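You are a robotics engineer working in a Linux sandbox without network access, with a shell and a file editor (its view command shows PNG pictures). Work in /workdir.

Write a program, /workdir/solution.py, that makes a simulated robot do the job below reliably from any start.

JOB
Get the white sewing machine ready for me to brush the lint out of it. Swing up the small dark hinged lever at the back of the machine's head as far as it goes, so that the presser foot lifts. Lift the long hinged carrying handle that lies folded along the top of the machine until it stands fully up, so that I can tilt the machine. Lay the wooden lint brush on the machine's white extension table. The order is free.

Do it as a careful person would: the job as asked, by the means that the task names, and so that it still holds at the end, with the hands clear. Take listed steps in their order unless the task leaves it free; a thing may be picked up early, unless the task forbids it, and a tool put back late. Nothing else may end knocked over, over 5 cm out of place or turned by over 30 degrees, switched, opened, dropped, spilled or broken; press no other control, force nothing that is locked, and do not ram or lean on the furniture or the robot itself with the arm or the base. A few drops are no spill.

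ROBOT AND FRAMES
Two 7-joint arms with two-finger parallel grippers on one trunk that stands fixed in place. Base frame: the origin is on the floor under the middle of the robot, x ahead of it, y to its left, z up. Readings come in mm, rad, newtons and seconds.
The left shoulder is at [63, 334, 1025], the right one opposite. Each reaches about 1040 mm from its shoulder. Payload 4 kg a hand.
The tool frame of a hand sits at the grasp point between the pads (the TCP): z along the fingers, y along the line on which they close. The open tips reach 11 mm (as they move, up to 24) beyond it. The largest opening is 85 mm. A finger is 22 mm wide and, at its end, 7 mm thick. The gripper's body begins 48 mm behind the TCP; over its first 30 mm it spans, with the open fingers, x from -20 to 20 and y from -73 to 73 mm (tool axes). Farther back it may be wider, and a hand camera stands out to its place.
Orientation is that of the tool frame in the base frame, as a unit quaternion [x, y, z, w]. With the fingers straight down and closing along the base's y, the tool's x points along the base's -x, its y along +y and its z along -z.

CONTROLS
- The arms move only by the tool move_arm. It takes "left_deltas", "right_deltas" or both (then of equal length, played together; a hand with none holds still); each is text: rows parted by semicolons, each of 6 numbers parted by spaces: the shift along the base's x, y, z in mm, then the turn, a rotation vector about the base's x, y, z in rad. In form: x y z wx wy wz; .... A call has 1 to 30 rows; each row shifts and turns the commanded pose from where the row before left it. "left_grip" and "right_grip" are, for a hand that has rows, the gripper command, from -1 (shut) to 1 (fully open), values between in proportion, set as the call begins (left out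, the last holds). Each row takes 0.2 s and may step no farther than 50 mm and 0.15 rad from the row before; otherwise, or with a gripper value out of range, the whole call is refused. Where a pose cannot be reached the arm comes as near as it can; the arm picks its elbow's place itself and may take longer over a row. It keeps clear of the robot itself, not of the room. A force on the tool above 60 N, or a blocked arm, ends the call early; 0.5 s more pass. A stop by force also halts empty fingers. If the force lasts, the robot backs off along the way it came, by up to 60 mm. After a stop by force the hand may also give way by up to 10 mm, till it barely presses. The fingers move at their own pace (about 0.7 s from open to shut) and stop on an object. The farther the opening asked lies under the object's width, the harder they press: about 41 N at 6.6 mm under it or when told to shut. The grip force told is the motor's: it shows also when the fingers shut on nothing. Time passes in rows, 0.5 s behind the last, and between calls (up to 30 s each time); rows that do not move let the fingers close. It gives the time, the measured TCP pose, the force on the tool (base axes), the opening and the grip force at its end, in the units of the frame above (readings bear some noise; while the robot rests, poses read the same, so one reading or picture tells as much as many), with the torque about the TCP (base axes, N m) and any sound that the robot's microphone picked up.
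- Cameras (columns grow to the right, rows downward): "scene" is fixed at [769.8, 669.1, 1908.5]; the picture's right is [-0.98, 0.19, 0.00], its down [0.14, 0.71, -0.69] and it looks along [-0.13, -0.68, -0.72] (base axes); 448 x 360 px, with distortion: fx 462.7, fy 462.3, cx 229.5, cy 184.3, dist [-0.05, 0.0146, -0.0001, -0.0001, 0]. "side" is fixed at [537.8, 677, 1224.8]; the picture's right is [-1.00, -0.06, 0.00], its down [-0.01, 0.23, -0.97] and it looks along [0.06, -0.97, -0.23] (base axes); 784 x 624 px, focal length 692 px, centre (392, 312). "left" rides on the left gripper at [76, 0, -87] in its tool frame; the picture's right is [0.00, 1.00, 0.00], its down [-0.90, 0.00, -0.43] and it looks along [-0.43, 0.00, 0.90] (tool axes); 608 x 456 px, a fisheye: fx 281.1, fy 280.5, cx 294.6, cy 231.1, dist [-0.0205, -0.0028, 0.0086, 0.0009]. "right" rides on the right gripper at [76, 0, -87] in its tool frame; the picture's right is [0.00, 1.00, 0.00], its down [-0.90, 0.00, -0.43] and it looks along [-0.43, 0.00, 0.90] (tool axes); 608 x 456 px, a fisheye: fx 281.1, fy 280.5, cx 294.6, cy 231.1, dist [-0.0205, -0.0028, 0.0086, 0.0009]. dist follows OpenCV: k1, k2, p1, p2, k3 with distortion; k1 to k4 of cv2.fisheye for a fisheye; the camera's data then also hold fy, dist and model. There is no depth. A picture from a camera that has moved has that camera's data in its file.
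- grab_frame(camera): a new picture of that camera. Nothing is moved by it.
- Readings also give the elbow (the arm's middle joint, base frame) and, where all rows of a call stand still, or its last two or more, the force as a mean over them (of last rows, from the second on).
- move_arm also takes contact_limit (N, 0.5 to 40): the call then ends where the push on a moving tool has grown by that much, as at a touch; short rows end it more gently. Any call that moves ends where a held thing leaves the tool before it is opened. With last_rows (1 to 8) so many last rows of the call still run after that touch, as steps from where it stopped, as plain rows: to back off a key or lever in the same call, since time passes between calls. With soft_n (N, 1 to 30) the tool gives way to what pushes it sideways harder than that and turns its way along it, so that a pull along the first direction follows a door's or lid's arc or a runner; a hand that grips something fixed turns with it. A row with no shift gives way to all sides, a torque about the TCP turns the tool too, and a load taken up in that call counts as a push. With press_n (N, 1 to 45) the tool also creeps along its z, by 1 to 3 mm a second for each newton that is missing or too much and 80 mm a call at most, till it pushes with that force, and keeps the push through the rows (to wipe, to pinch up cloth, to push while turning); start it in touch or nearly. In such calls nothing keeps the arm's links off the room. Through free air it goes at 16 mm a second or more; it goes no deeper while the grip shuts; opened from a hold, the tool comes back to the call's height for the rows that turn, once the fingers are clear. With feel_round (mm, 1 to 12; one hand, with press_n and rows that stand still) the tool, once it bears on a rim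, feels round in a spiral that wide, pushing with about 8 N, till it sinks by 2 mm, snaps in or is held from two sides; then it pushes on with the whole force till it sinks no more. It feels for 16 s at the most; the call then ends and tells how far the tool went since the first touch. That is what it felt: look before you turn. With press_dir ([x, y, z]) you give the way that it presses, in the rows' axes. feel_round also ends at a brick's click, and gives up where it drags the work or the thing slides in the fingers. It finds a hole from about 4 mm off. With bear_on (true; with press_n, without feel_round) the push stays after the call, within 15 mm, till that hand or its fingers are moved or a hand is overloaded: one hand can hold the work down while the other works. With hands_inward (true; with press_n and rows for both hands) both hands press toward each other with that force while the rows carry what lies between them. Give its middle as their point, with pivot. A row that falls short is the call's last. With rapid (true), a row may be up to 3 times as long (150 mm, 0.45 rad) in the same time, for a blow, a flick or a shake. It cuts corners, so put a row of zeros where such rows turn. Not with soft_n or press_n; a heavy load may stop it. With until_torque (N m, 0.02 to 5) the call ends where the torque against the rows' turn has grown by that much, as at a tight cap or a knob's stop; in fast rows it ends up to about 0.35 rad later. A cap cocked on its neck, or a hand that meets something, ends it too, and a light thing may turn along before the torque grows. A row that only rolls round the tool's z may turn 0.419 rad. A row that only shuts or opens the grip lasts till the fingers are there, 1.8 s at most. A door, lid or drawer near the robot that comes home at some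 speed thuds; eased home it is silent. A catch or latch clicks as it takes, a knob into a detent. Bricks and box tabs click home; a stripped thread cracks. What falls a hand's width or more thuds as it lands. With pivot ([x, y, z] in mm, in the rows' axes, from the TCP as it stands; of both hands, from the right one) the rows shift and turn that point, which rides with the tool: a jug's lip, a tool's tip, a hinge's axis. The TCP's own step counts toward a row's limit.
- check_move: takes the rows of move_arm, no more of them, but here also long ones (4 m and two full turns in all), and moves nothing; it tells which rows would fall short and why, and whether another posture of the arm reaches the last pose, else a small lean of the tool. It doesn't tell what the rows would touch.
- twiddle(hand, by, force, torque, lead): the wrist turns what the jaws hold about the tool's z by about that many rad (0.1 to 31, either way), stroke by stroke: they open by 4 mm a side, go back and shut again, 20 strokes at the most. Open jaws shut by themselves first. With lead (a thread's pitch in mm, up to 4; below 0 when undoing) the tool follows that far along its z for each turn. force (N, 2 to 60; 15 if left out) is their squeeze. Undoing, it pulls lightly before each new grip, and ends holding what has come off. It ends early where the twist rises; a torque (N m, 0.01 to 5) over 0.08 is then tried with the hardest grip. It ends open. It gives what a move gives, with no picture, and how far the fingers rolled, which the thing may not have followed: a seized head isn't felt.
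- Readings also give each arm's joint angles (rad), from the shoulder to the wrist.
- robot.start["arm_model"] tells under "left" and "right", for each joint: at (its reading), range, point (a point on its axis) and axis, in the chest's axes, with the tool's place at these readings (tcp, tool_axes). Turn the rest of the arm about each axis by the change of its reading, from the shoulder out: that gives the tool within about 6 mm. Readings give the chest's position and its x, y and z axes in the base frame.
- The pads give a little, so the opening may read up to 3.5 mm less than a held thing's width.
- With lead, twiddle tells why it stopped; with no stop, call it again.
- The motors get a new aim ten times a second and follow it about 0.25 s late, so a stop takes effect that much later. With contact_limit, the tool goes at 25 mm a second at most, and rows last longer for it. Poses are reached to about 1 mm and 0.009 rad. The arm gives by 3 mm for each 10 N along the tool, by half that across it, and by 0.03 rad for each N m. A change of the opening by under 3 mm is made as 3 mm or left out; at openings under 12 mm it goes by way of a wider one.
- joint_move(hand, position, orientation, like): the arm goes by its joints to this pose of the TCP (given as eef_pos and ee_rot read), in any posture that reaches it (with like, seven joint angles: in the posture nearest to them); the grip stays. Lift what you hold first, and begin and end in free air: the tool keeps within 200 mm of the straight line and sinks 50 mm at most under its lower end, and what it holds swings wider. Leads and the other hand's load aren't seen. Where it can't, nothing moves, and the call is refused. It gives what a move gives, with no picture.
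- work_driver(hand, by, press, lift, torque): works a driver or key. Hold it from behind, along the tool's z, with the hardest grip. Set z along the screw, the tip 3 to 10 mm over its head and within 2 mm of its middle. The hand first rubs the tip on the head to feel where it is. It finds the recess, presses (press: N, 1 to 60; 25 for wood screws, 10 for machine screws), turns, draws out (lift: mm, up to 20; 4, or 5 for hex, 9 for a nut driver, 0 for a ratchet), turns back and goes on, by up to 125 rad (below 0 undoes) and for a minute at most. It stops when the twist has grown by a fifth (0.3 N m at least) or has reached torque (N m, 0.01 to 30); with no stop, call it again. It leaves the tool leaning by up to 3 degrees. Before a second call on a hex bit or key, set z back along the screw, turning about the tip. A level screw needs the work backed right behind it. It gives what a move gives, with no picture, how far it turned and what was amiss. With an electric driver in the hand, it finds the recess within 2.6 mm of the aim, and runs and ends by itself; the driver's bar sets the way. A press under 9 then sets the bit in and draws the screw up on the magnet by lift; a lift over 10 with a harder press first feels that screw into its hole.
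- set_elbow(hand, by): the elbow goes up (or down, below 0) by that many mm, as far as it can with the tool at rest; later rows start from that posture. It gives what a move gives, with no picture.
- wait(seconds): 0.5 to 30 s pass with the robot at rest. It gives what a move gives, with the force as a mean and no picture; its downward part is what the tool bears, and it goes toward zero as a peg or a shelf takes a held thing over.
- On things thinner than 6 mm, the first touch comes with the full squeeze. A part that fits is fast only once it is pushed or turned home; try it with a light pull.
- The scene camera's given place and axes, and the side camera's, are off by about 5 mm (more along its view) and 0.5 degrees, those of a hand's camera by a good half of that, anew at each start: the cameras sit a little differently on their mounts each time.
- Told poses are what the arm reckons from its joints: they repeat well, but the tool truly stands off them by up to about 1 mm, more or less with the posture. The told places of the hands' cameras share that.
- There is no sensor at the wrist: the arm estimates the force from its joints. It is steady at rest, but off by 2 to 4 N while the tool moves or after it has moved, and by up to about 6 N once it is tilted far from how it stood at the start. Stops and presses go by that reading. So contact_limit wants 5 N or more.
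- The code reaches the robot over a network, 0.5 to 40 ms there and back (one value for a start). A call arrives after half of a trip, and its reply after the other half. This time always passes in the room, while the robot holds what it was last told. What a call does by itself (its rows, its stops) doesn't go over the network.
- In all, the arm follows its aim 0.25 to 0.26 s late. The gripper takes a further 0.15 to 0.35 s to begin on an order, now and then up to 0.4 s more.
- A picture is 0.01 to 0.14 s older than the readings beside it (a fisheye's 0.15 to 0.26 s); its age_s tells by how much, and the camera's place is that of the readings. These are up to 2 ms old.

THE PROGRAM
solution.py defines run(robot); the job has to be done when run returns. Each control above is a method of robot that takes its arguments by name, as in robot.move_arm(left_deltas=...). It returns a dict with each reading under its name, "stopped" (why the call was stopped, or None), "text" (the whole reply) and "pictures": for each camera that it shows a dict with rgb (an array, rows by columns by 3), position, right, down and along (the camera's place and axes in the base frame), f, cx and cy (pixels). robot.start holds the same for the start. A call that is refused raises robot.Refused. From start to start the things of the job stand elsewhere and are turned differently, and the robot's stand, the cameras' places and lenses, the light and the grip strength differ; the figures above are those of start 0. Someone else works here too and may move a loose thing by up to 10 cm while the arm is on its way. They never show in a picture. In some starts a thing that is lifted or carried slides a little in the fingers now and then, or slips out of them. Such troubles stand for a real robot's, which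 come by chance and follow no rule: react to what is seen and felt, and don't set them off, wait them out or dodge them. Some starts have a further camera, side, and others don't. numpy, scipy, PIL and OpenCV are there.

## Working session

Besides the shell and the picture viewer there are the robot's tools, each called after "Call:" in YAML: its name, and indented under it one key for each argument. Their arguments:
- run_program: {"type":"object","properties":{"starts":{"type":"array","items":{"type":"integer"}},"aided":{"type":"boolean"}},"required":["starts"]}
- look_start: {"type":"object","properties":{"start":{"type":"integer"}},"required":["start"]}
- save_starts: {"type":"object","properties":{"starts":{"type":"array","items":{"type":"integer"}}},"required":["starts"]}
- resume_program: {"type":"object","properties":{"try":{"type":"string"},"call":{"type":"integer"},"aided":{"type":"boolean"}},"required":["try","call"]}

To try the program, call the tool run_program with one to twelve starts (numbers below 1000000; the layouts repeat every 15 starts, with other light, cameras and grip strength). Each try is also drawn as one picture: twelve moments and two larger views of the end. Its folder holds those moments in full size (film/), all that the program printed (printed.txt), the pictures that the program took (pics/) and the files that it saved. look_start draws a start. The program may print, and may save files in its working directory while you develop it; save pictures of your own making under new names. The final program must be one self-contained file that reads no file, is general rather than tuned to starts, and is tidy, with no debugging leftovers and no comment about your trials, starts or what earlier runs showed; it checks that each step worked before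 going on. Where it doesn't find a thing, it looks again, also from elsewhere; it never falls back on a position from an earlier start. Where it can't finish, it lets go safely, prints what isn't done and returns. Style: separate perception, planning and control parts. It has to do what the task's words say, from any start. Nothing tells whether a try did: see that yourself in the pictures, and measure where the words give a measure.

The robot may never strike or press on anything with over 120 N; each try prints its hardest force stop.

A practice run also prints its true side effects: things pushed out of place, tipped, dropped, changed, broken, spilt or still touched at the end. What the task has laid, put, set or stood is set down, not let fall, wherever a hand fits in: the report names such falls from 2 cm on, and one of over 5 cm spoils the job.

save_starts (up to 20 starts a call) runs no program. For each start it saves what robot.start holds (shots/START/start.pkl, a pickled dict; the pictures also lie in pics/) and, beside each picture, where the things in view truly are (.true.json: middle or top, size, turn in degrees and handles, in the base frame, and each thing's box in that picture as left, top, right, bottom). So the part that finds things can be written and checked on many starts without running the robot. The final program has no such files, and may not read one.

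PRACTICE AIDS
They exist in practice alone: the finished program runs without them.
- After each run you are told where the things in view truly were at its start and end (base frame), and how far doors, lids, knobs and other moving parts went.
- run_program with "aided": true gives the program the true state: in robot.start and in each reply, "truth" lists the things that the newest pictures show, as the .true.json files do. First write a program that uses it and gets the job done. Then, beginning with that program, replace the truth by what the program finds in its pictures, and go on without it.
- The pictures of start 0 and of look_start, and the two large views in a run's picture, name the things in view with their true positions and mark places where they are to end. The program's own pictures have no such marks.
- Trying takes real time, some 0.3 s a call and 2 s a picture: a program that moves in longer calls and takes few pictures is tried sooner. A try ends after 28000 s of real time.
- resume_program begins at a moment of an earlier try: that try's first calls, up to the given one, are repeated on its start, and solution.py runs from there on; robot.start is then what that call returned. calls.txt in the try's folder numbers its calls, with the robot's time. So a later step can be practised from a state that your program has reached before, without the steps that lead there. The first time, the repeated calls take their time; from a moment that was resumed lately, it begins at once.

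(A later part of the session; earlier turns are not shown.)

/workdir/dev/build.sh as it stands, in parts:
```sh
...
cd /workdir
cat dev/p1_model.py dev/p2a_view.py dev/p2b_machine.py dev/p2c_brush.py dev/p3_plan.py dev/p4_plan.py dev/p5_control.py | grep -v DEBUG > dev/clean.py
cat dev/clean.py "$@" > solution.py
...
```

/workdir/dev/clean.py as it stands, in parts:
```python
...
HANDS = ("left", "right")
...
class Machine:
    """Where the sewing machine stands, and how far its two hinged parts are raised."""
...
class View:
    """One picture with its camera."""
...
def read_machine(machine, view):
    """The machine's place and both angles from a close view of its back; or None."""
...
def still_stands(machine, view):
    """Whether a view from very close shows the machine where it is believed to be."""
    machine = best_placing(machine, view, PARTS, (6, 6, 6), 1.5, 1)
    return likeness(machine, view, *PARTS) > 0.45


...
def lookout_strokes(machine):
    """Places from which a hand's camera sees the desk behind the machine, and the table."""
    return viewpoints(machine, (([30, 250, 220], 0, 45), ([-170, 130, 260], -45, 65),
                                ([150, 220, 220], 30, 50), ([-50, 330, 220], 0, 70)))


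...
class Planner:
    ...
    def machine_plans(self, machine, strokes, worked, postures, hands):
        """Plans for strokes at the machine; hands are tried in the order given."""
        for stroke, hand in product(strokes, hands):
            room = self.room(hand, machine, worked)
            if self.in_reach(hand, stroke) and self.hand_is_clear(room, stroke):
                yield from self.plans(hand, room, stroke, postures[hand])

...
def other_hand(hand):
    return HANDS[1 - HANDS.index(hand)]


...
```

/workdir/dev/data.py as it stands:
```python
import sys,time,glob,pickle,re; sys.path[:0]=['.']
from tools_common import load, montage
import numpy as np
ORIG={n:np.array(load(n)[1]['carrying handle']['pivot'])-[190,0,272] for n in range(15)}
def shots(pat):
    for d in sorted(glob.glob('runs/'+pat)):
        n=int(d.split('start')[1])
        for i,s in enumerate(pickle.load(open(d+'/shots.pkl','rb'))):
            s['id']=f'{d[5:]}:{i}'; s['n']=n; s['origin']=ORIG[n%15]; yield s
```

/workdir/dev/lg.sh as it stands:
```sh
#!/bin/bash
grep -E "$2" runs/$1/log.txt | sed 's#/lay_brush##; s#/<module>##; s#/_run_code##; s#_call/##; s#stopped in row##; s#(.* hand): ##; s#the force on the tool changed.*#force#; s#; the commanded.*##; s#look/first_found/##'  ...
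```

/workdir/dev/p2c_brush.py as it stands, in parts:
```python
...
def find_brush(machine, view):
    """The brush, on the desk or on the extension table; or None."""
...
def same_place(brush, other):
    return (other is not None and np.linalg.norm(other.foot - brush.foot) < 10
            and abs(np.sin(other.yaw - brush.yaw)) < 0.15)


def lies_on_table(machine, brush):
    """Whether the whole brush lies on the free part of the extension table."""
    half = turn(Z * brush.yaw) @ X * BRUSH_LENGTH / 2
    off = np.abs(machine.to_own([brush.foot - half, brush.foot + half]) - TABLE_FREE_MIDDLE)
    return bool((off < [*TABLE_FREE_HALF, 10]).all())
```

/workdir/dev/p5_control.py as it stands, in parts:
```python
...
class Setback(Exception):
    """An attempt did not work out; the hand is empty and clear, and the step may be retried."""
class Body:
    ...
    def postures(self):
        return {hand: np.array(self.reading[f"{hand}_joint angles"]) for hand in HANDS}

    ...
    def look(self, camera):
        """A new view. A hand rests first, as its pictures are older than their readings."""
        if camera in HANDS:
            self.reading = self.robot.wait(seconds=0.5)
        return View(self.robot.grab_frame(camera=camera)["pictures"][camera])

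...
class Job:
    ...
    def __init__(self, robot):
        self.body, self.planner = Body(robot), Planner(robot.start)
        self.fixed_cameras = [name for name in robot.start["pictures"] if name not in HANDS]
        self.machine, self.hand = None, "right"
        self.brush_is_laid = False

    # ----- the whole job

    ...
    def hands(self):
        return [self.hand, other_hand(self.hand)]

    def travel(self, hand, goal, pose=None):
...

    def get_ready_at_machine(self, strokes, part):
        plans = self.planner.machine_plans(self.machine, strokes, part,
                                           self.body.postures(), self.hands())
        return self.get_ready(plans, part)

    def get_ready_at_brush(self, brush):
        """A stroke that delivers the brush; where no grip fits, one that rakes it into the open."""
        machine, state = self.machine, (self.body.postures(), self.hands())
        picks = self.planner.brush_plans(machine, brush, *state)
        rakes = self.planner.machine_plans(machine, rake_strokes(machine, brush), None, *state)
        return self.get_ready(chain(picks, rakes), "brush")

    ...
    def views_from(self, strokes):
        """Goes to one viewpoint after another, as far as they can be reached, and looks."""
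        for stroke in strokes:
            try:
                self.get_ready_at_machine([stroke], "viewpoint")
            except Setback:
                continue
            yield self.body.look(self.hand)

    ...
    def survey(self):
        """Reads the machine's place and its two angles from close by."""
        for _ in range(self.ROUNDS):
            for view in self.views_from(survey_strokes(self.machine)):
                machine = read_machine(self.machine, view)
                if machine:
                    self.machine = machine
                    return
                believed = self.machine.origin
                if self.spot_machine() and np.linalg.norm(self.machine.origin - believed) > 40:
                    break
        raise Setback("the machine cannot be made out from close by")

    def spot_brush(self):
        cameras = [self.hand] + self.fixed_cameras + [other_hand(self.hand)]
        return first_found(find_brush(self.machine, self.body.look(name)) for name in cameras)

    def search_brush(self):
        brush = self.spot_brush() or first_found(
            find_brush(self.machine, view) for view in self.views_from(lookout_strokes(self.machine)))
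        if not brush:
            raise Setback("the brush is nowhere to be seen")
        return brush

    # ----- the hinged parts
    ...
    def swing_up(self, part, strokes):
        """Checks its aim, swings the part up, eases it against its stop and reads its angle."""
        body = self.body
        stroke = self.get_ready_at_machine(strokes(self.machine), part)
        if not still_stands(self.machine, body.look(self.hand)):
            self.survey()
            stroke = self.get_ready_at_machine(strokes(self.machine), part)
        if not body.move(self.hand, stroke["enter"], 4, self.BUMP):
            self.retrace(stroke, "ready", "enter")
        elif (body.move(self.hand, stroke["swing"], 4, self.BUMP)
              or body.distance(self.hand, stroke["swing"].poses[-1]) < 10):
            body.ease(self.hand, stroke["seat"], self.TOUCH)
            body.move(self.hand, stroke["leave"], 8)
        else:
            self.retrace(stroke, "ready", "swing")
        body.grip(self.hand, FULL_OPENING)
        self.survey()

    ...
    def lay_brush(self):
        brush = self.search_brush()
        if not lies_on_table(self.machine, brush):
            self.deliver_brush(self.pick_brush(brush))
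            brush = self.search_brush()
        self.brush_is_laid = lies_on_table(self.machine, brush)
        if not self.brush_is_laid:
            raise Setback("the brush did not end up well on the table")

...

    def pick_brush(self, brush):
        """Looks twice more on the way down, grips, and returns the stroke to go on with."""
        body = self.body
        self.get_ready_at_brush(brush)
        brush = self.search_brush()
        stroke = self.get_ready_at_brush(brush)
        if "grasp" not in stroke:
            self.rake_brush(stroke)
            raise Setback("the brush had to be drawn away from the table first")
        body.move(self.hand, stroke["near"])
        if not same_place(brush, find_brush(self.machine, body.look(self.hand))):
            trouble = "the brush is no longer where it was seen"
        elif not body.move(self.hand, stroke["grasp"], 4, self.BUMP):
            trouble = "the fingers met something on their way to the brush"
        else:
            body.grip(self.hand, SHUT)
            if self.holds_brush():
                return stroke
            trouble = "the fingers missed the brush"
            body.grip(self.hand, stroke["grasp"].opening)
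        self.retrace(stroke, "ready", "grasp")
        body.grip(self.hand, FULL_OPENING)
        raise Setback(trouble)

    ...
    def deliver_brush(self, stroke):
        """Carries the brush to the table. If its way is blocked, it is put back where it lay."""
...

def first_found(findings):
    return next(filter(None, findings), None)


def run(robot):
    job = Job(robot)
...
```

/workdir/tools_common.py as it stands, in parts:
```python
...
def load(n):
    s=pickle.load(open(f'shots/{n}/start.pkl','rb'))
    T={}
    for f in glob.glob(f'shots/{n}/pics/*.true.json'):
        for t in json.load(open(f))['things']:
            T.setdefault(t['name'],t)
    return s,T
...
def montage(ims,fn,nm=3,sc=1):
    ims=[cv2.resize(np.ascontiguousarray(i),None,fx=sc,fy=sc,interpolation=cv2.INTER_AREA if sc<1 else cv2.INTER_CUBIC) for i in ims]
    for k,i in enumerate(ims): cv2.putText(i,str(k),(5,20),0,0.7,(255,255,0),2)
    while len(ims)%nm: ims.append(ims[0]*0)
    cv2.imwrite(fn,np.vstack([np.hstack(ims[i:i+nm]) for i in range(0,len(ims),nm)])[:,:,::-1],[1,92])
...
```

Call:
run_program:
  starts: [0,8]

```text
start 0: the program ran to its end; ended at 441 s after 223 calls; force stops 0; side effects: presser lever was not taken as far as it goes; picture: runs/009_start0/film.png
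truly, at the start (base frame, mm): presser foot lever middle [694.0, -226.0, 904.0], turned to 0.5 degrees (shut 0.0, open 60.0); carrying handle middle [892.0, -203.0, 1022.0], turned to -0.0 degrees (shut 0.0, open 88.0); lint brush middle [698.0, -43.0, 763.0], turned -11.0 degrees; extension table top top [550.0, -290.0, 830.0], turned 180.0 degrees; foot pressure wheel middle [637.0, -252.0, 993.0], turned to 0.0 degrees (shut 0.0, open 90.0); start-stop key middle [655.0, -315.0, 1041.0], slid to -0.0 (shut 0.0, open 2.0)
truly, at the end (base frame, mm): presser foot lever middle [694.0, -226.0, 904.0], turned to 0.7 degrees (shut 0.0, open 60.0); carrying handle middle [892.0, -203.0, 1022.0], turned to -0.0 degrees (shut 0.0, open 88.0); lint brush middle [539.0, -234.0, 843.0], turned 135.0 degrees; extension table top top [550.0, -292.0, 830.0], turned -180.0 degrees; foot pressure wheel middle [637.0, -252.0, 993.0], turned to 0.0 degrees (shut 0.0, open 90.0); start-stop key middle [655.0, -315.0, 1041.0], slid to -0.0 (shut 0.0, open 2.0); needle bar middle [681.0, -292.0, 880.0], slid to 0.5 (shut 0.0, open 27.0); presser foot middle [682.0, -277.0, 860.0], slid to 0.1 (shut 0.0, open 9.0); extension table middle [682.0, -292.0, 790.0], turned -180.0 degrees; thread tension knob middle [749.0, -300.0, 1044.0], turned to 60.0 degrees (shut 0.0, open 120.0); presser foot sole middle [682.0, -290.0, 832.0], slid to 1.8 (shut 0.0, open 2.0); upper mermaid body piece middle [678.0, -344.0, 831.0], its own corners [[694.0, -282.0, 831.0], [662.0, -282.0, 831.0], [664.0, -401.0, 831.0], [701.0, -388.0, 831.0]], 100% lying open; speed slider middle [799.0, -354.0, 968.0], slid to 0.0 (shut 0.0, open 80.0); spool cap middle [893.0, -232.0, 1039.0], turned 90.0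 degrees; sewing machine middle [835.0, -270.0, 906.0], turned 180.0 degrees; peach thread spool middle [928.0, -232.0, 1038.0], turned 91.0 degrees
truly, parts that move: presser foot lever turns from 0 (shut) to 60 (open) degrees: 0.5 at the start, 0.5 to 0.7 on the way, 0.7 at the end; carrying handle turns from 0 (shut) to 88 (open) degrees: -0 at the start, -0 to -0 on the way, -0 at the end; foot pressure wheel turns from 0 (shut) to 90 (open) degrees: 0 at the start, 0 to 0 on the way, 0 at the end; start-stop key slides from 0 (shut) to 2 (open) mm: -0 at the start, -0 to -0 on the way, -0 at the end; thread tension knob turns from 0 (shut) to 120 (open) degrees: 60 at the start, 60 to 60 on the way, 60 at the end; needle bar slides from 0 (shut) to 27 (open) mm: 0 at the start, 0 to 0.5 on the way, 0.5 at the end; presser foot slides from 0 (shut) to 9 (open) mm: 0.1 at the start, 0.1 to 0.1 on the way, 0.1 at the end; presser foot sole slides from 0 (shut) to 2 (open) mm: 1.8 at the start, 1.8 to 1.8 on the way, 1.8 at the end
held True
case -115 150 17 -> [-122.  153.    0.] 34
laid True
held True
case 46 138 14 -> [ 47. 137.   0.] 16
Setback: the brush had to be drawn away from the table first.
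laid True
held True
case -184 126 11 -> [-184.  116.    0.] 164
laid True
held True
case -64 116 1 -> [-66. 117.   0.] 2
Setback: the brush had to be drawn away from the table first.
laid True

start 8: the program crashed; ended at 74 s after 39 calls; force stops 0; side effects: presser lever was not taken as far as it goes; picture: runs/009_start8/film.png
truly, at the start (base frame, mm): presser foot lever middle [594.0, -126.0, 904.0], turned to 0.5 degrees (shut 0.0, open 60.0); carrying handle middle [792.0, -103.0, 1022.0], turned to -0.0 degrees (shut 0.0, open 88.0); lint brush middle [600.0, 45.0, 763.0], turned -37.0 degrees; extension table top top [450.0, -190.0, 830.0], turned 180.0 degrees; start-stop key middle [555.0, -215.0, 1041.0], slid to -0.0 (shut 0.0, open 2.0); foot pressure wheel middle [537.0, -152.0, 993.0], turned to 0.0 degrees (shut 0.0, open 90.0); thread tension knob middle [649.0, -200.0, 1044.0], turned to 60.0 degrees (shut 0.0, open 120.0); needle bar middle [581.0, -192.0, 880.0], slid to 0.0 (shut 0.0, open 27.0); speed slider middle [699.0, -254.0, 968.0], slid to 0.0 (shut 0.0, open 80.0); presser foot middle [582.0, -177.0, 860.0], slid to 0.1 (shut 0.0, open 9.0); extension table middle [582.0, -191.0, 790.0], turned 180.0 degrees; upper mermaid body piece middle [578.0, -244.0, 831.0], its own corners [[594.0, -182.0, 831.0], [562.0, -182.0, 831.0], [564.0, -301.0, 831.0], [601.0, -288.0, 831.0]], 100% lying open; presser foot sole middle [582.0, -190.0, 832.0], slid to 1.8 (shut 0.0, open 2.0)
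truly, at the end (base frame, mm): presser foot lever middle [594.0, -126.0, 904.0], turned to 0.5 degrees (shut 0.0, open 60.0); carrying handle middle [792.0, -103.0, 1022.0], turned to -0.0 degrees (shut 0.0, open 88.0); lint brush middle [600.0, 45.0, 763.0], turned -37.0 degrees; extension table top top [450.0, -190.0, 830.0], turned 180.0 degrees; foot pressure wheel middle [537.0, -152.0, 993.0], turned to 0.0 degrees (shut 0.0, open 90.0); start-stop key middle [555.0, -215.0, 1041.0], slid to -0.0 (shut 0.0, open 2.0); thread tension knob middle [649.0, -200.0, 1044.0], turned to 60.0 degrees (shut 0.0, open 120.0); needle bar middle [581.0, -192.0, 880.0], slid to 0.0 (shut 0.0, open 27.0); presser foot middle [582.0, -177.0, 860.0], slid to 0.1 (shut 0.0, open 9.0); spool cap middle [793.0, -132.0, 1039.0], turned 90.0 degrees; extension table middle [582.0, -191.0, 790.0], turned 180.0 degrees; presser foot sole middle [582.0, -190.0, 832.0], slid to 1.8 (shut 0.0, open 2.0); peach thread spool middle [828.0, -132.0, 1038.0], turned 91.0 degrees; teal tail piece middle [594.0, 213.0, 750.0], its own corners [[622.0, 325.0, 750.0], [539.0, 313.0, 750.0], [589.0, 108.0, 750.0], [646.0, 116.0, 750.0]], 100% lying open; upper mermaid body piece middle [578.0, -244.0, 831.0], its own corners [[594.0, -182.0, 831.0], [562.0, -182.0, 831.0], [564.0, -301.0, 831.0], [601.0, -288.0, 831.0]], 100% lying open; sewing machine middle [735.0, -170.0, 906.0], turned 180.0 degrees
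truly, parts that move: presser foot lever turns from 0 (shut) to 60 (open) degrees: 0.5 at the start, 0.5 to 0.5 on the way, 0.5 at the end; carrying handle turns from 0 (shut) to 88 (open) degrees: -0 at the start, -0 to -0 on the way, -0 at the end; start-stop key slides from 0 (shut) to 2 (open) mm: -0 at the start, -0 to -0 on the way, -0 at the end; foot pressure wheel turns from 0 (shut) to 90 (open) degrees: 0 at the start, 0 to 0 on the way, 0 at the end; thread tension knob turns from 0 (shut) to 120 (open) degrees: 60 at the start, 60 to 60 on the way, 60 at the end; needle bar slides from 0 (shut) to 27 (open) mm: 0 at the start, 0 to 0 on the way, 0 at the end; speed slider slides from 0 (shut) to 80 (open) mm: 0 at the start, 0 to 0 on the way, 0 at the end; presser foot slides from 0 (shut) to 9 (open) mm: 0.1 at the start, 0.1 to 0.1 on the way, 0.1 at the end
Traceback (most recent call last):
  File "solution.py", line 1311, in run
    try: _run(spy)
         ~~~~^^^^^
  File "solution.py", line 1256, in run
    job=Job(robot); job.locate_machine(); job.survey(); real=place_legs
                                          ~~~~~~~~~~^^
  File "solution.py", line 1123, in survey
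    raise Setback("the machine cannot be made out from close by")
<run_path>.Setback: the machine cannot be made out from close by
```

```bash
cd /workdir && cat dev/t7.py; python dev/t7.py '009*'; dev/lg.sh 009_start8 . | head -40; python - <<'EOF'
import sys; sys.path[:0]=['.','dev']
from data import *
S=list(shots('009_start8'))
montage([s['rgb'] for s in S if s['cam'] in('left','right')][:4],'v/a.jpg',2,1)
EOF
```

```text
DEBUG=[]
exec(''.join(open(f'dev/{f}.py').read() for f in 'data p1_model p2a_view p2b_machine p2c_brush'.split()))
np.set_printoptions(precision=1,suppress=True,linewidth=200)
E=[];L=[];H=[];A=[];Q=[]
for s in shots(sys.argv[1]):
    if 'survey' in s['who'] and s['cam'] in HANDS:
        a=read_machine(Machine(s['origin']+[7,-9,3],0.01),View(s))
        if a is None: print(s['id'],None,DEBUG); continue
        E.append(np.append(a.origin-s['origin'],np.degrees(a.yaw))); L.append(np.degrees(a.lever)); H.append(np.degrees(a.handle)); Q.append(min(DEBUG))
    elif 'swing_up' in s['who']: still_stands(a,View(s)); A+=DEBUG
print('mean',np.mean(E,0),'sd',np.std(E,0),'min',np.min(E,0),'max',np.max(E,0),'minQ',min(Q),'minA',np.sort(A)[:5].round(2).tolist())
for v in (L,H): v=np.array(v); print(np.percentile(v[v<30],[0,50,100]),np.percentile(v[v>30],[0,50,100]))
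009_start8:1 None [np.float64(0.25), np.float64(0.0), np.float64(0.2777777777777778)]
009_start8:3 None [np.float64(0.26785714285714285), np.float64(0.0), np.float64(0.2777777777777778)]
009_start8:5 None [np.float64(0.21428571428571427), np.float64(0.0), np.float64(0.3333333333333333)]
009_start8:7 None [np.float64(0.125), np.float64(0.0), np.float64(0.3888888888888889)]
009_start8:9 None [np.float64(0.23214285714285715), np.float64(0.0), np.float64(0.2222222222222222)]
009_start8:11 None [np.float64(0.26785714285714285), np.float64(0.0), np.float64(0.3333333333333333)]
009_start8:13 None [np.float64(0.23214285714285715), np.float64(0.0), np.float64(0.3333333333333333)]
009_start8:15 None [np.float64(0.17857142857142858), np.float64(0.0), np.float64(0.8888888888888888)]
mean [ 0.5 -1.6  0.9 -0.3] sd [0. 0. 0. 0.] min [ 0.5 -1.6  0.9 -0.3] max [ 0.5 -1.6  0.9 -0.3] minQ 1.0 minA []
1 shot 0 scene look/spot_machine/locate_machine/_run_module_as_main
2 7.5 left move_joints/travel/park/get_ready/get_r [461.6, 250.0, 1217.1] F [1.6, 0.4, 0.5] w 85.3 dq 0.11  
3 11.7 left move_joints/travel/park/get_ready/get_r [430.9, 464.2, 1252.4] F [2.0, -1.0, -0.5] w 85.3 dq 0.03  
4 14.8 right move_joints/travel/get_ready/get_ready_ [417.3, -241.4, 1269.6] F [-0.9, 0.2, -1.2] w 85.3 dq 0.07  
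5 17.9 right move_joints/travel/get_ready/get_ready_ [454.8, -192.7, 1335.2] F [0.4, 0.9, -1.5] w 85.3 dq 0.05  
6 21.0 right move_joints/travel/get_ready/get_ready_ [498.8, -131.1, 1373.7] F [-0.5, 0.8, -0.8] w 85.3 dq 0.05  
7 24.6 right move_joints/travel/get_ready/get_ready_ [517.8, -38.4, 1257.6] F [0.8, 0.6, -0.8] w 85.3 dq 0.01  
8 28.2 right move_joints/travel/get_ready/get_ready_ [537.9, 3.5, 1100.1] F [2.2, 1.3, 2.0] w 85.3 dq 0.04  
10 shot 1 right look/views_from/survey/_run_module_as_main
11 shot 2 scene look/spot_machine/survey/_run_module_as_main
12 34.9 right move_joints/travel/get_ready/get_ready_ [468.3, -32.6, 1110.1] F [1.0, 0.5, -0.2] w 85.3 dq 0.01  
14 shot 3 right look/views_from/survey/_run_module_as_main
15 shot 4 scene look/spot_machine/survey/_run_module_as_main
16 41.0 right move_joints/travel/get_ready/get_ready_ [538.9, -42.5, 1130.0] F [2.2, -1.2, -0.6] w 85.3 dq 0.01  
18 shot 5 right look/views_from/survey/_run_module_as_main
19 shot 6 scene look/spot_machine/survey/_run_module_as_main
20 47.4 right move_joints/travel/get_ready/get_ready_ [507.6, 38.1, 1069.2] F [1.3, -0.3, 1.8] w 85.3 dq 0.02  
22 shot 7 right look/views_from/survey/_run_module_as_main
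23 shot 8 scene look/spot_machine/survey/_run_module_as_main
24 52.7 right move_joints/travel/get_ready/get_ready_ [538.0, 3.0, 1099.7] F [-0.7, 0.1, -0.4] w 85.3 dq 0.01  
26 shot 9 right look/views_from/survey/_run_module_as_main
27 shot 10 scene look/spot_machine/survey/_run_module_as_main
28 59.2 right move_joints/travel/get_ready/get_ready_ [468.3, -32.1, 1110.2] F [-0.4, 0.0, -0.9] w 85.3 dq 0.01  
30 shot 11 right look/views_from/survey/_run_module_as_main
31 shot 12 scene look/spot_machine/survey/_run_module_as_main
32 65.5 right move_joints/travel/get_ready/get_ready_ [538.9, -41.3, 1130.1] F [0.6, 1.7, -1.0] w 85.3 dq 0.01  
34 shot 13 right look/views_from/survey/_run_module_as_main
35 shot 14 scene look/spot_machine/survey/_run_module_as_main
36 72.0 right move_joints/travel/get_ready/get_ready_ [507.9, 38.2, 1069.7] F [-0.3, -0.5, 0.2] w 85.3 dq 0.02  
38 shot 15 right look/views_from/survey/_run_module_as_main
39 shot 16 scene look/spot_machine/survey/_run_module_as_main
peak 3.2Traceback (most recent call last):
  File "/workdir/dev/t7.py", line 12, in <module>
    for v in (L,H): v=np.array(v); print(np.percentile(v[v<30],[0,50,100]),np.percentile(v[v>30],[0,50,100]))
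                                                                           ~~~~~~~~~~~~~^^^^^^^^^^^^^^^^^^^^
    return _quantile_unchecked(
        a, q, axis, out, overwrite_input, method, keepdims, weights)
    return _ureduce(a,
                    func=_quantile_ureduce_func,
    ...<5 lines>...
                    overwrite_input=overwrite_input,
                    method=method)
    r = func(a, **kwargs)
    result = _quantile(arr,
                       quantiles=q,
    ...<2 lines>...
                       out=out,
                       weights=wgt)
    slices_having_nans = np.isnan(arr[-1, ...])
                                  ~~~^^^^^^^^^
IndexError: index -1 is out of bounds for axis 0 with size 0
```

View /workdir/v/a.jpg

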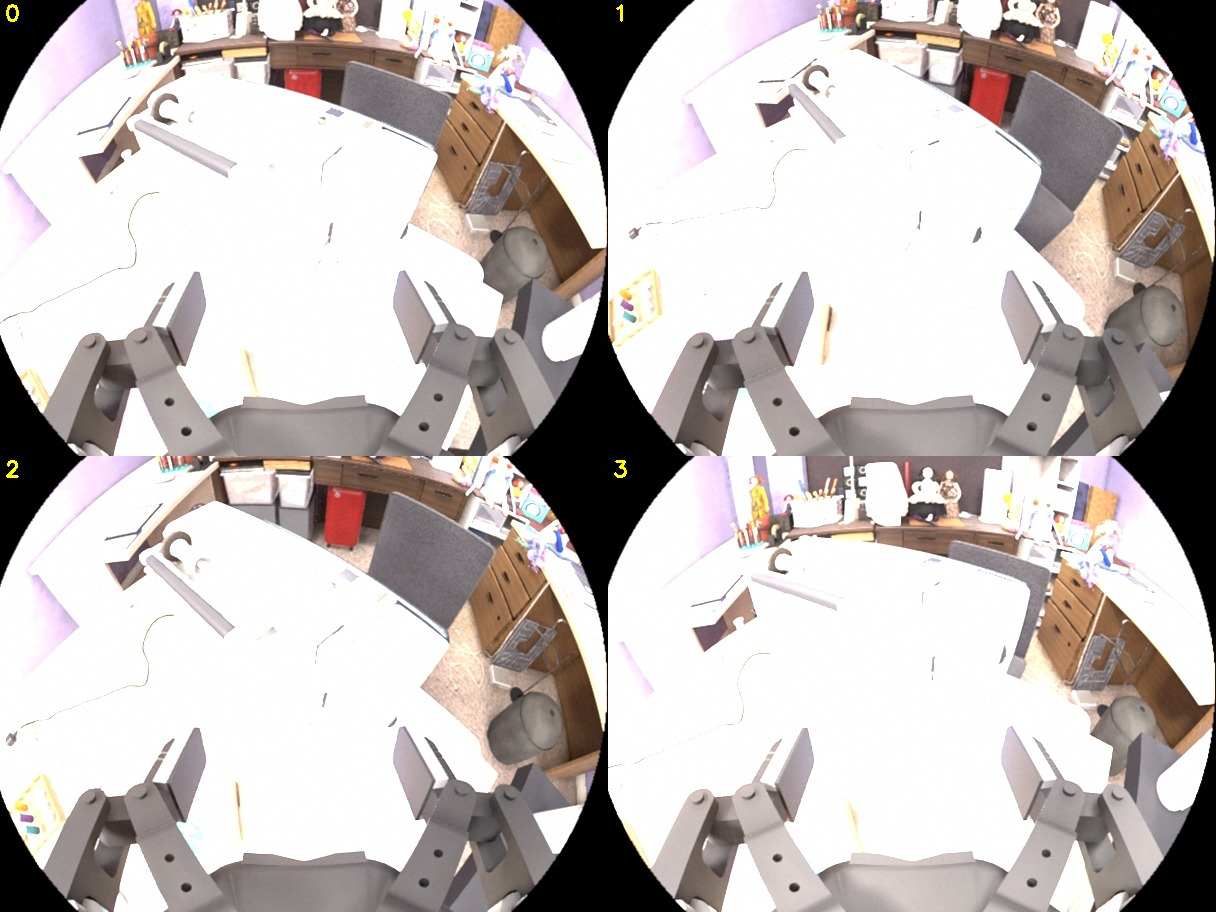

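```bash
cd /workdir && cat > /tmp/e.py <<'EOF'
import sys; sys.path[:0]=['.','dev']
from data import *
from tools_common import project
def palm(rgb): return np.median(rgb[415:440,260:340].mean(2))
for n in range(40):
    s,T=load(n); o=f'{n:2d} L{n%15:2d} {ORIG[n%15][:2]}'
    for c in ('left','right'):
        p=s['pictures'][c]; r=p['rgb']; g=r.mean(2)
        o+=f' | {c} at {np.round(s[c+"_eef_pos"])} palm {palm(r):.0f} mean {g[g>3].mean():.0f} med {np.median(g[g>3]):.0f} sat {(r.min(2)>248).mean():.2f}'
    print(o, ' scene sat %.2f'%(s['pictures']['scene']['rgb'].min(2)>248).mean())
last=None
for s in shots('00[6-9]*'):
    if s['cam'] in('left','right'):
        k=(s['id'].split(':')[0],s['cam'])
        if k!=last: print(); print(k,end=' ')
        last=k; print('%.0f/%.2f'%(palm(s['rgb']),(s['rgb'].min(2)>248).mean()),end=' ')
print(); print({k:v for k,v in p.items() if k!='rgb'})
EOF
python /tmp/e.py | cut -c1-220
```

```text
 0 L 0 [ 700. -250.] | left at [ 367.   82. 1190.] palm 22 mean 106 med 90 sat 0.00 | right at [ 309. -215. 1218.] palm 38 mean 130 med 106 sat 0.17  scene sat 0.00
 1 L 1 [ 750. -200.] | left at [ 362.  101. 1190.] palm 29 mean 126 med 101 sat 0.06 | right at [ 329. -181. 1190.] palm 23 mean 98 med 75 sat 0.00  scene sat 0.00
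 2 L 2 [ 550. -100.] | left at [ 358.  113. 1191.] palm 24 mean 128 med 129 sat 0.00 | right at [ 348. -142. 1190.] palm 24 mean 117 med 76 sat 0.00  scene sat 0.00
 3 L 3 [ 600. -150.] | left at [ 362.  101. 1213.] palm 29 mean 136 med 127 sat 0.02 | right at [ 313. -208. 1218.] palm 22 mean 96 med 67 sat 0.00  scene sat 0.00
 4 L 4 [ 650. -300.] | left at [ 458.   40. 1190.] palm 24 mean 133 med 152 sat 0.00 | right at [ 355. -292. 1190.] palm 25 mean 112 med 82 sat 0.00  scene sat 0.00
 5 L 5 [ 700. -250.] | left at [ 458.   30. 1190.] palm 26 mean 126 med 115 sat 0.00 | right at [ 388. -247. 1190.] palm 23 mean 94 med 68 sat 0.00  scene sat 0.00
 6 L 6 [ 650. -100.] | left at [ 361.  108. 1190.] palm 31 mean 139 med 120 sat 0.05 | right at [ 343. -156. 1210.] palm 27 mean 115 med 83 sat 0.08  scene sat 0.00
 7 L 7 [ 750. -450.] | left at [ 458.  -34. 1191.] palm 31 mean 149 med 134 sat 0.19 | right at [ 328. -433. 1220.] palm 26 mean 109 med 88 sat 0.00  scene sat 0.00
 8 L 8 [ 600. -150.] | left at [ 371.   63. 1190.] palm 27 mean 135 med 129 sat 0.00 | right at [ 373. -269. 1190.] palm 85 mean 180 med 192 sat 0.33  scene sat 0.00
 9 L 9 [ 600. -150.] | left at [ 363.   98. 1190.] palm 28 mean 144 med 136 sat 0.08 | right at [ 378. -263. 1190.] palm 25 mean 108 med 72 sat 0.03  scene sat 0.00
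10 L10 [ 700. -150.] | left at [ 366.   87. 1190.] palm 20 mean 97 med 81 sat 0.00 | right at [ 322. -195. 1190.] palm 28 mean 110 med 83 sat 0.06  scene sat 0.00
11 L11 [ 750. -400.] | left at [ 460.   25. 1190.] palm 24 mean 132 med 117 sat 0.00 | right at [ 312. -338. 1245.] palm 30 mean 108 med 87 sat 0.00  scene sat 0.00
12 L12 [ 700. -350.] | left at [ 376.  -14. 1239.] palm 34 mean 146 med 130 sat 0.22 | right at [ 330. -320. 1190.] palm 27 mean 109 med 83 sat 0.00  scene sat 0.00
13 L13 [ 600. -350.] | left at [ 459.   20. 1190.] palm 24 mean 136 med 159 sat 0.00 | right at [ 314. -337. 1251.] palm 31 mean 115 med 82 sat 0.01  scene sat 0.00
14 L14 [ 550. -300.] | left at [ 459.  -31. 1190.] palm 25 mean 135 med 166 sat 0.00 | right at [ 320. -330. 1224.] palm 32 mean 116 med 81 sat 0.00  scene sat 0.00
15 L 0 [ 700. -250.] | left at [ 372.   57. 1190.] palm 26 mean 128 med 114 sat 0.00 | right at [ 318. -201. 1227.] palm 30 mean 116 med 91 sat 0.04  scene sat 0.00
16 L 1 [ 750. -200.] | left at [ 358.  115. 1190.] palm 30 mean 128 med 106 sat 0.07 | right at [ 325. -190. 1190.] palm 28 mean 108 med 86 sat 0.00  scene sat 0.00
17 L 2 [ 550. -100.] | left at [ 354.  128. 1190.] palm 25 mean 128 med 136 sat 0.00 | right at [ 340. -162. 1191.] palm 26 mean 114 med 76 sat 0.00  scene sat 0.00
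18 L 3 [ 600. -150.] | left at [ 370.   68. 1216.] palm 33 mean 145 med 143 sat 0.03 | right at [ 340. -160. 1229.] palm 28 mean 115 med 84 sat 0.00  scene sat 0.00
19 L 4 [ 650. -300.] | left at [ 459.   10. 1189.] palm 35 mean 160 med 190 sat 0.14 | right at [ 329. -321. 1224.] palm 31 mean 110 med 83 sat 0.00  scene sat 0.00
20 L 5 [ 700. -250.] | left at [ 366.   88. 1190.] palm 31 mean 141 med 121 sat 0.22 | right at [ 294. -234. 1234.] palm 26 mean 97 med 69 sat 0.00  scene sat 0.00
21 L 6 [ 650. -100.] | left at [ 352.  132. 1224.] palm 26 mean 123 med 102 sat 0.00 | right at [ 391. -242. 1190.] palm 32 mean 117 med 87 sat 0.13  scene sat 0.00
22 L 7 [ 750. -450.] | left at [ 373.  -52. 1190.] palm 27 mean 133 med 112 sat 0.01 | right at [ 304. -345. 1237.] palm 42 mean 136 med 120 sat 0.20  scene sat 0.00
23 L 8 [ 600. -150.] | left at [ 367.   80. 1190.] palm 31 mean 144 med 141 sat 0.08 | right at [ 322. -195. 1190.] palm 25 mean 115 med 79 sat 0.07  scene sat 0.00
24 L 9 [ 600. -150.] | left at [ 370.   66. 1190.] palm 25 mean 133 med 127 sat 0.00 | right at [ 341. -160. 1190.] palm 22 mean 101 med 69 sat 0.00  scene sat 0.00
25 L10 [ 700. -150.] | left at [ 358.  117. 1190.] palm 24 mean 115 med 93 sat 0.00 | right at [ 337. -168. 1190.] palm 28 mean 112 med 84 sat 0.01  scene sat 0.00
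26 L11 [ 750. -400.] | left at [ 375.   28. 1243.] palm 27 mean 131 med 110 sat 0.04 | right at [ 376. -392. 1190.] palm 27 mean 114 med 84 sat 0.08  scene sat 0.00
27 L12 [ 700. -350.] | left at [ 461.   -6. 1190.] palm 36 mean 161 med 163 sat 0.32 | right at [ 354. -294. 1218.] palm 27 mean 109 med 83 sat 0.00  scene sat 0.00
28 L13 [ 600. -350.] | left at [ 460.   -2. 1190.] palm 21 mean 120 med 143 sat 0.00 | right at [ 324. -325. 1190.] palm 31 mean 115 med 86 sat 0.00  scene sat 0.00
29 L14 [ 550. -300.] | left at [ 459.  -30. 1190.] palm 27 mean 142 med 176 sat 0.00 | right at [ 348. -301. 1223.] palm 36 mean 130 med 90 sat 0.13  scene sat 0.00
30 L 0 [ 700. -250.] | left at [ 365.   90. 1191.] palm 30 mean 132 med 111 sat 0.00 | right at [ 294. -234. 1224.] palm 29 mean 108 med 80 sat 0.00  scene sat 0.00
31 L 1 [ 750. -200.] | left at [ 366.   88. 1190.] palm 25 mean 116 med 91 sat 0.00 | right at [ 377. -264. 1190.] palm 31 mean 109 med 81 sat 0.01  scene sat 0.00
32 L 2 [ 550. -100.] | left at [ 359.  114. 1189.] palm 23 mean 125 med 134 sat 0.00 | right at [ 344. -154. 1190.] palm 25 mean 114 med 79 sat 0.00  scene sat 0.00
33 L 3 [ 600. -150.] | left at [ 371.   63. 1190.] palm 29 mean 137 med 128 sat 0.00 | right at [ 377. -263. 1190.] palm 27 mean 109 med 75 sat 0.01  scene sat 0.00
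34 L 4 [ 650. -300.] | left at [ 460.    7. 1190.] palm 28 mean 142 med 164 sat 0.00 | right at [ 336. -313. 1190.] palm 32 mean 119 med 86 sat 0.01  scene sat 0.00
35 L 5 [ 700. -250.] | left at [ 369.   72. 1190.] palm 25 mean 123 med 104 sat 0.00 | right at [ 308. -216. 1215.] palm 28 mean 112 med 83 sat 0.03  scene sat 0.00
36 L 6 [ 650. -100.] | left at [ 365.   93. 1190.] palm 26 mean 127 med 110 sat 0.00 | right at [ 352. -133. 1190.] palm 30 mean 118 med 88 sat 0.03  scene sat 0.00
37 L 7 [ 750. -450.] | left at [ 458.  -35. 1189.] palm 25 mean 136 med 118 sat 0.00 | right at [ 326. -324. 1190.] palm 27 mean 102 med 80 sat 0.00  scene sat 0.00
38 L 8 [ 600. -150.] | left at [ 359.  114. 1190.] palm 31 mean 147 med 140 sat 0.12 | right at [ 311. -210. 1214.] palm 27 mean 113 med 79 sat 0.05  scene sat 0.00
39 L 9 [ 600. -150.] | left at [ 367.   83. 1190.] palm 31 mean 142 med 138 sat 0.08 | right at [ 381. -258. 1190.] palm 27 mean 110 med 80 sat 0.00  scene sat 0.00

('006_start10', 'left') 33/0.00 41/0.00 35/0.00 21/0.00 
('006_start10', 'right') 48/0.00 
('006_start10', 'left') 27/0.00 34/0.00 37/0.00 38/0.00 
('006_start10', 'right') 35/0.01 
('006_start10', 'left') 36/0.00 38/0.00 
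('006_start10', 'right') 47/0.00 53/0.01 44/0.00 47/0.00 56/0.01 47/0.00 
('006_start10', 'left') 29/0.00 40/0.00 39/0.00 33/0.00 
('006_start14', 'left') 43/0.00 58/0.00 51/0.00 32/0.00 52/0.00 45/0.02 54/0.00 56/0.00 51/0.00 
('006_start14', 'right') 43/0.01 61/0.02 62/0.04 
('006_start14', 'left') 42/0.00 41/0.00 41/0.00 40/0.00 60/0.00 49/0.00 49/0.00 
('006_start3', 'left') 48/0.00 61/0.00 48/0.00 31/0.00 50/0.00 42/0.03 53/0.00 57/0.00 54/0.00 49/0.01 52/0.00 50/0.00 40/0.00 41/0.00 40/0.00 34/0.00 31/0.00 20/0.00 48/0.00 62/0.00 59/0.01 53/0.00 
('006_start6', 'left') 47/0.00 57/0.00 49/0.00 29/0.00 51/0.00 35/0.00 52/0.00 54/0.00 50/0.00 48/0.01 49/0.00 52/0.00 32/0.00 32/0.00 28/0.00 33/0.01 33/0.00 33/0.00 38/0.00 32/0.00 18/0.00 43/0.00 56/0.00 48/0.00 50/0.
('008_start106', 'left') 46/0.00 49/0.00 42/0.00 
('008_start106', 'right') 43/0.00 
('008_start106', 'left') 44/0.00 46/0.00 45/0.00 41/0.00 37/0.00 43/0.00 47/0.00 
('008_start107', 'right') 51/0.00 58/0.02 55/0.01 41/0.01 50/0.00 56/0.02 
('008_start107', 'left') 23/0.00 23/0.00 18/0.00 22/0.00 22/0.00 15/0.00 38/0.00 39/0.00 
('008_start109', 'right') 57/0.01 57/0.01 56/0.01 42/0.01 48/0.00 51/0.00 42/0.00 41/0.00 38/0.00 32/0.00 37/0.01 36/0.00 37/0.00 40/0.01 35/0.00 33/0.00 36/0.00 43/0.01 48/0.00 54/0.00 
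('008_start110', 'right') 52/0.00 59/0.00 50/0.00 47/0.01 46/0.00 50/0.00 
('008_start110', 'left') 47/0.00 39/0.00 31/0.00 46/0.00 49/0.00 
('008_start113', 'right') 65/0.00 64/0.00 57/0.00 41/0.00 64/0.01 61/0.00 38/0.01 35/0.00 34/0.00 37/0.01 40/0.04 33/0.06 66/0.01 58/0.00 
('008_start116', 'right') 58/0.00 66/0.01 74/0.11 52/0.01 70/0.03 67/0.01 54/0.03 54/0.02 40/0.00 70/0.03 65/0.00 
('009_start0', 'right') 56/0.00 55/0.00 38/0.04 37/0.02 45/0.05 41/0.01 28/0.00 30/0.00 24/0.01 22/0.00 28/0.01 24/0.00 42/0.00 43/0.00 
('009_start0', 'left') 26/0.00 20/0.00 
('009_start0', 'right') 35/0.00 38/0.01 22/0.00 24/0.02 26/0.00 30/0.07 48/0.01 43/0.00 54/0.01 48/0.00 48/0.00 48/0.00 28/0.01 27/0.04 45/0.01 43/0.01 
('009_start0', 'left') 27/0.00 21/0.00 19/0.00 19/0.00 16/0.00 
('009_start8', 'right') 159/0.49 168/0.49 136/0.48 202/0.54 173/0.52 163/0.49 143/0.49 181/0.50 
{'position': array([ 304.5, -256.8, 1276.3]), 'right': array([-0.,  1., -0.]), 'down': array([0.9, 0. , 0.4]), 'along': array([ 0.4, -0. , -0.9]), 'f': 281.1, 'cx': 294.6, 'cy': 231.1, 'fy': 280.5, 'dist': array([-0., -0
```

```bash
cd /workdir && python - <<'EOF'
def sub(f,a,b):
    s=open(f).read(); assert s.count(a)==1,(f,a,s.count(a)); open(f,'w').write(s.replace(a,b))
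f='dev/p5_control.py'
sub(f,'''        self.brush_is_laid = False

''','''        self.poor_sighted = set()
        self.brush_is_laid = False

''')
sub(f,'''        return [self.hand, other_hand(self.hand)]
''','''        """The hand at work first, unless only the other one's camera has served well."""
        return sorted([self.hand, other_hand(self.hand)], key=self.poor_sighted.__contains__)
''')
sub(f,'''    def get_ready_at_machine(self, strokes, part):
        plans = self.planner.machine_plans(self.machine, strokes, part,
                                           self.body.postures(), self.hands())
''','''    def get_ready_at_machine(self, strokes, part, hands):
        plans = self.planner.machine_plans(self.machine, strokes, part, self.body.postures(), hands)
''')
sub(f,'''        """Goes to one viewpoint after another, as far as they can be reached, and looks."""
        for stroke in strokes:
            try:
                self.get_ready_at_machine([stroke], "viewpoint")
''','''        """Looks from one viewpoint after another, with each hand that can reach it."""
        for stroke, hand in product(strokes, self.hands()):
            try:
                self.get_ready_at_machine([stroke], "viewpoint", [hand])
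''')
sub(f,'''                believed = self.machine.origin
''','''                self.poor_sighted.add(self.hand)
                believed = self.machine.origin
''')
sub(f,'''    def spot_brush(self):
        cameras = [self.hand] + self.fixed_cameras + [other_hand(self.hand)]
        return first_found(find_brush(self.machine, self.body.look(name)) for name in cameras)

    def search_brush(self):
        brush = self.spot_brush() or first_found(
            find_brush(self.machine, view) for view in self.views_from(lookout_strokes(self.machine)))
        if not brush:
            raise Setback("the brush is nowhere to be seen")
        return brush
''','''    def brush_in(self, views):
        return next(filter(None, (find_brush(self.machine, view) for view in views)), None)

    def brush_at_hand(self):
        return find_brush(self.machine, self.body.look(self.hand))

    def spot_brush(self):
        cameras = [self.hand, *self.fixed_cameras, other_hand(self.hand)]
        return self.brush_in(map(self.body.look, cameras))

    def search_brush(self):
        brush = self.brush_in(self.views_from(lookout_strokes(self.machine)))
        if not brush:
            raise Setback("the brush is nowhere to be seen")
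        return brush
''')
s=open(f).read().replace("self.get_ready_at_machine(strokes(self.machine), part)","self.get_ready_at_machine(strokes(self.machine), part, self.hands())"); open(f,'w').write(s)
sub(f,'''        if not still_stands(self.machine, body.look(self.hand)):''','''        if not (self.hand in self.poor_sighted or still_stands(self.machine, body.look(self.hand))):''')
sub(f,'''        brush = self.search_brush()
        if not lies_on_table(self.machine, brush):
            self.deliver_brush(self.pick_brush(brush))
            brush = self.search_brush()
''','''        brush = self.spot_brush() or self.search_brush()
        if not lies_on_table(self.machine, brush):
            self.deliver_brush(self.pick_brush(self.look_closer(brush)))
            brush = self.spot_brush() or self.search_brush()
''')
sub(f,'''    def pick_brush(self, brush):
        """Looks twice more on the way down, grips, and returns the stroke to go on with."""
        body = self.body
        self.get_ready_at_brush(brush)
        brush = self.search_brush()
        stroke''','''    def look_closer(self, brush):
        """The brush as it is seen from just over it, or failing that from a lookout."""
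        self.get_ready_at_brush(brush)
        brush = self.brush_at_hand()
        if not brush:
            self.poor_sighted.add(self.hand)
        return brush or self.search_brush()

    def still_lies(self, brush):
        seen = self.brush_at_hand()
        return same_place(brush, seen) if seen else self.hand in self.poor_sighted

    def pick_brush(self, brush):
        """Looks once more on the way down, grips, and returns the stroke to go on with."""
        body = self.body
        stroke''')
sub(f,'''        if not same_place(brush, find_brush(self.machine, body.look(self.hand))):''','''        if not self.still_lies(brush):''')
sub(f,'''def first_found(findings):
    return next(filter(None, findings), None)


''','')
sub('dev/p2c_brush.py','''    return (other is not None and np.linalg.norm(other.foot - brush.foot) < 10
            and abs(np.sin(other.yaw - brush.yaw)) < 0.15)''','''    return np.linalg.norm(other.foot - brush.foot) < 10 and abs(np.sin(other.yaw - brush.yaw)) < 0.2''')
EOF
cat > dev/t12.py <<'EOF'
DEBUG=[]
exec(''.join(open(f'dev/{f}.py').read() for f in 'data p1_model p2a_view p2b_machine p2c_brush'.split()))
np.set_printoptions(precision=0,suppress=True,linewidth=200)
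G=(0.35,0.6,1.3,1.6,2.0,2.5)
def gain(s,g): return View(dict(s,rgb=np.clip(s['rgb']*g,0,255)))
for s in shots(sys.argv[1]):
    if s['cam'] not in HANDS: continue
    o=s['id']
    if 'survey' in s['who'] and sys.argv[2]=='m':
        m=Machine(s['origin']+[7,-9,3],0.01); a=read_machine(m,View(s))
        for g in G:
            b=read_machine(m,gain(s,g)); o+=' | '+('-' if b is None else '%.1f %.0f %.0f'%(np.linalg.norm(b.origin-a.origin),np.degrees(b.lever-a.lever),np.degrees(b.handle-a.handle)))
        print(o,flush=True)
    elif 'brush' in s['who'] and sys.argv[2]=='b':
        m=Machine(s['origin'],0); a=find_brush(m,View(s))
        if not a: continue
        for g in G:
            b=find_brush(m,gain(s,g)); o+=' | '+('-' if b is None else '%.0f'%(np.linalg.norm(b.foot-a.foot)))
        print(o,flush=True)
EOF
(python dev/t12.py '008*' m > /tmp/a.txt & python dev/t12.py '008*' b > /tmp/b.txt; wait); cat /tmp/a.txt /tmp/b.txt | cut -c10-
```

```text
106:1 | 0.2 0 0 | 0.0 -0 0 | 0.1 -0 0 | 0.3 -0 -0 | 2.2 -1 -1 | -
106:3 | 0.2 -0 -0 | 0.0 0 0 | 0.1 -0 -0 | 0.6 0 -0 | 0.5 0 -1 | 1.4 1 -1
106:5 | 0.1 0 -0 | 0.0 -0 -0 | 0.2 0 -0 | 0.4 0 -0 | 1.0 -1 -2 | 1.1 -1 -3
106:10 | 0.3 0 0 | 0.0 0 0 | 0.1 0 -0 | 0.1 -0 -0 | 0.5 -1 -1 | 1.7 -1 -1
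107:1 | 0.1 -0 -0 | 0.1 -0 -0 | 0.4 -1 -0 | 1.1 -2 -1 | - | -
107:3 | 0.1 -0 -0 | 0.3 -0 -0 | 0.4 0 -0 | 1.5 -1 -2 | - | -
107:5 | 0.0 -0 0 | 0.1 -0 -0 | 0.1 -0 -0 | 1.0 -0 -0 | - | -
107:14 | 0.0 -0 -0 | 0.1 0 0 | 0.0 -0 0 | 0.1 -0 -0 | 0.3 -0 -1 | 0.8 -0 -1
109:1 | 0.0 -0 0 | 0.0 0 -0 | 0.8 -1 -0 | - | - | -
109:3 | 0.3 0 -0 | 0.3 -0 -0 | 0.9 1 1 | 1.4 1 0 | - | -
109:5 | 0.1 -0 0 | 0.0 0 0 | 0.4 -0 0 | 0.3 0 0 | - | -
109:20 | 0.1 0 0 | 0.0 0 -0 | 0.1 0 -0 | 0.4 -0 -1 | - | -
110:1 | 0.0 -0 0 | 0.0 0 0 | 0.4 -0 -1 | 2.7 -1 -1 | - | -
110:3 | 0.1 -0 -0 | 0.0 -0 -0 | 0.1 0 -0 | 0.4 0 -1 | - | -
110:5 | 0.1 0 0 | 0.1 -0 -0 | 0.1 0 0 | 0.4 -0 -0 | 1.2 -1 -2 | -
110:11 | 0.2 -0 0 | 0.2 0 0 | 0.2 0 0 | 0.5 -0 -0 | 0.9 -1 -1 | 0.8 -0 -1
113:1 | 0.1 -0 -0 | 0.0 -0 0 | 0.8 -1 0 | 0.8 -1 0 | - | -
113:3 | 0.1 0 -0 | 0.2 0 -0 | 0.4 0 -0 | 0.6 -0 0 | 1.4 1 2 | -
113:5 | 0.1 -0 0 | 0.3 -0 0 | 0.4 0 0 | 0.2 1 0 | 0.8 1 -0 | -
113:13 | 0.0 -0 0 | 0.0 -0 -0 | 1.0 0 -1 | 1.0 -1 -1 | - | -
116:1 | 0.1 -0 0 | 0.1 -0 0 | 0.1 -0 -0 | 0.9 -1 1 | - | -
116:3 | 0.3 0 0 | 0.2 0 -0 | 2.1 1 1 | - | - | -
116:5 | 0.6 0 -1 | 0.4 0 0 | 1.3 -0 -1 | - | - | -
116:11 | 0.9 0 -0 | 0.0 0 0 | 0.9 1 -0 | 1.2 2 0 | - | -
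106:6 | 4 | 1 | 1 | 1 | 2 | -
106:7 | 2 | 1 | 0 | 0 | 2 | -
106:8 | 4 | 0 | 0 | 0 | 2 | -
106:9 | - | 1 | 0 | 0 | 0 | 1
107:8 | 3 | 0 | 0 | 0 | 2 | -
107:9 | - | 0 | 0 | 0 | 0 | 0
107:10 | - | 0 | 0 | 0 | 0 | 0
107:11 | - | 0 | 0 | 0 | 2 | -
107:12 | - | 0 | 0 | 0 | 1 | -
107:13 | - | 0 | 0 | 0 | 0 | 4
109:8 | 1 | 0 | 0 | 0 | 319 | 414
109:9 | 5 | 0 | 2 | 0 | - | -
109:10 | 1 | 0 | 0 | 0 | 0 | -
109:11 | 1 | 0 | 0 | 0 | - | -
109:12 | 0 | 0 | 0 | 0 | - | -
109:13 | 1 | 0 | 0 | 0 | - | -
109:14 | 0 | 0 | 0 | 0 | 1 | -
109:15 | 0 | 0 | 0 | 0 | 1 | -
109:16 | 2 | 1 | 2 | 2 | - | -
109:17 | 1 | 1 | 1 | 1 | 1 | -
109:18 | - | 1 | 1 | 1 | 2 | -
109:19 | 1 | 0 | 0 | 0 | - | -
110:8 | 1 | 0 | 0 | 4 | 474 | -
110:9 | - | 0 | 0 | 0 | 4 | -
110:10 | 3 | 0 | 0 | 0 | 1 | -
113:6 | 1 | 0 | 0 | 4 | - | -
113:7 | 1 | 3 | 0 | 4 | - | -
113:8 | 2 | 0 | 0 | 1 | - | -
113:9 | 1 | 0 | 0 | 3 | - | -
113:10 | 1 | 0 | 0 | 3 | - | -
113:11 | 1 | 0 | 0 | 3 | - | -
113:12 | 1 | 0 | 0 | 2 | - | -
116:8 | 0 | 0 | 1 | - | 439 | 440
116:9 | 0 | 0 | 1 | 5 | - | -
116:10 | 1 | 0 | 0 | 1 | 6 | -
```

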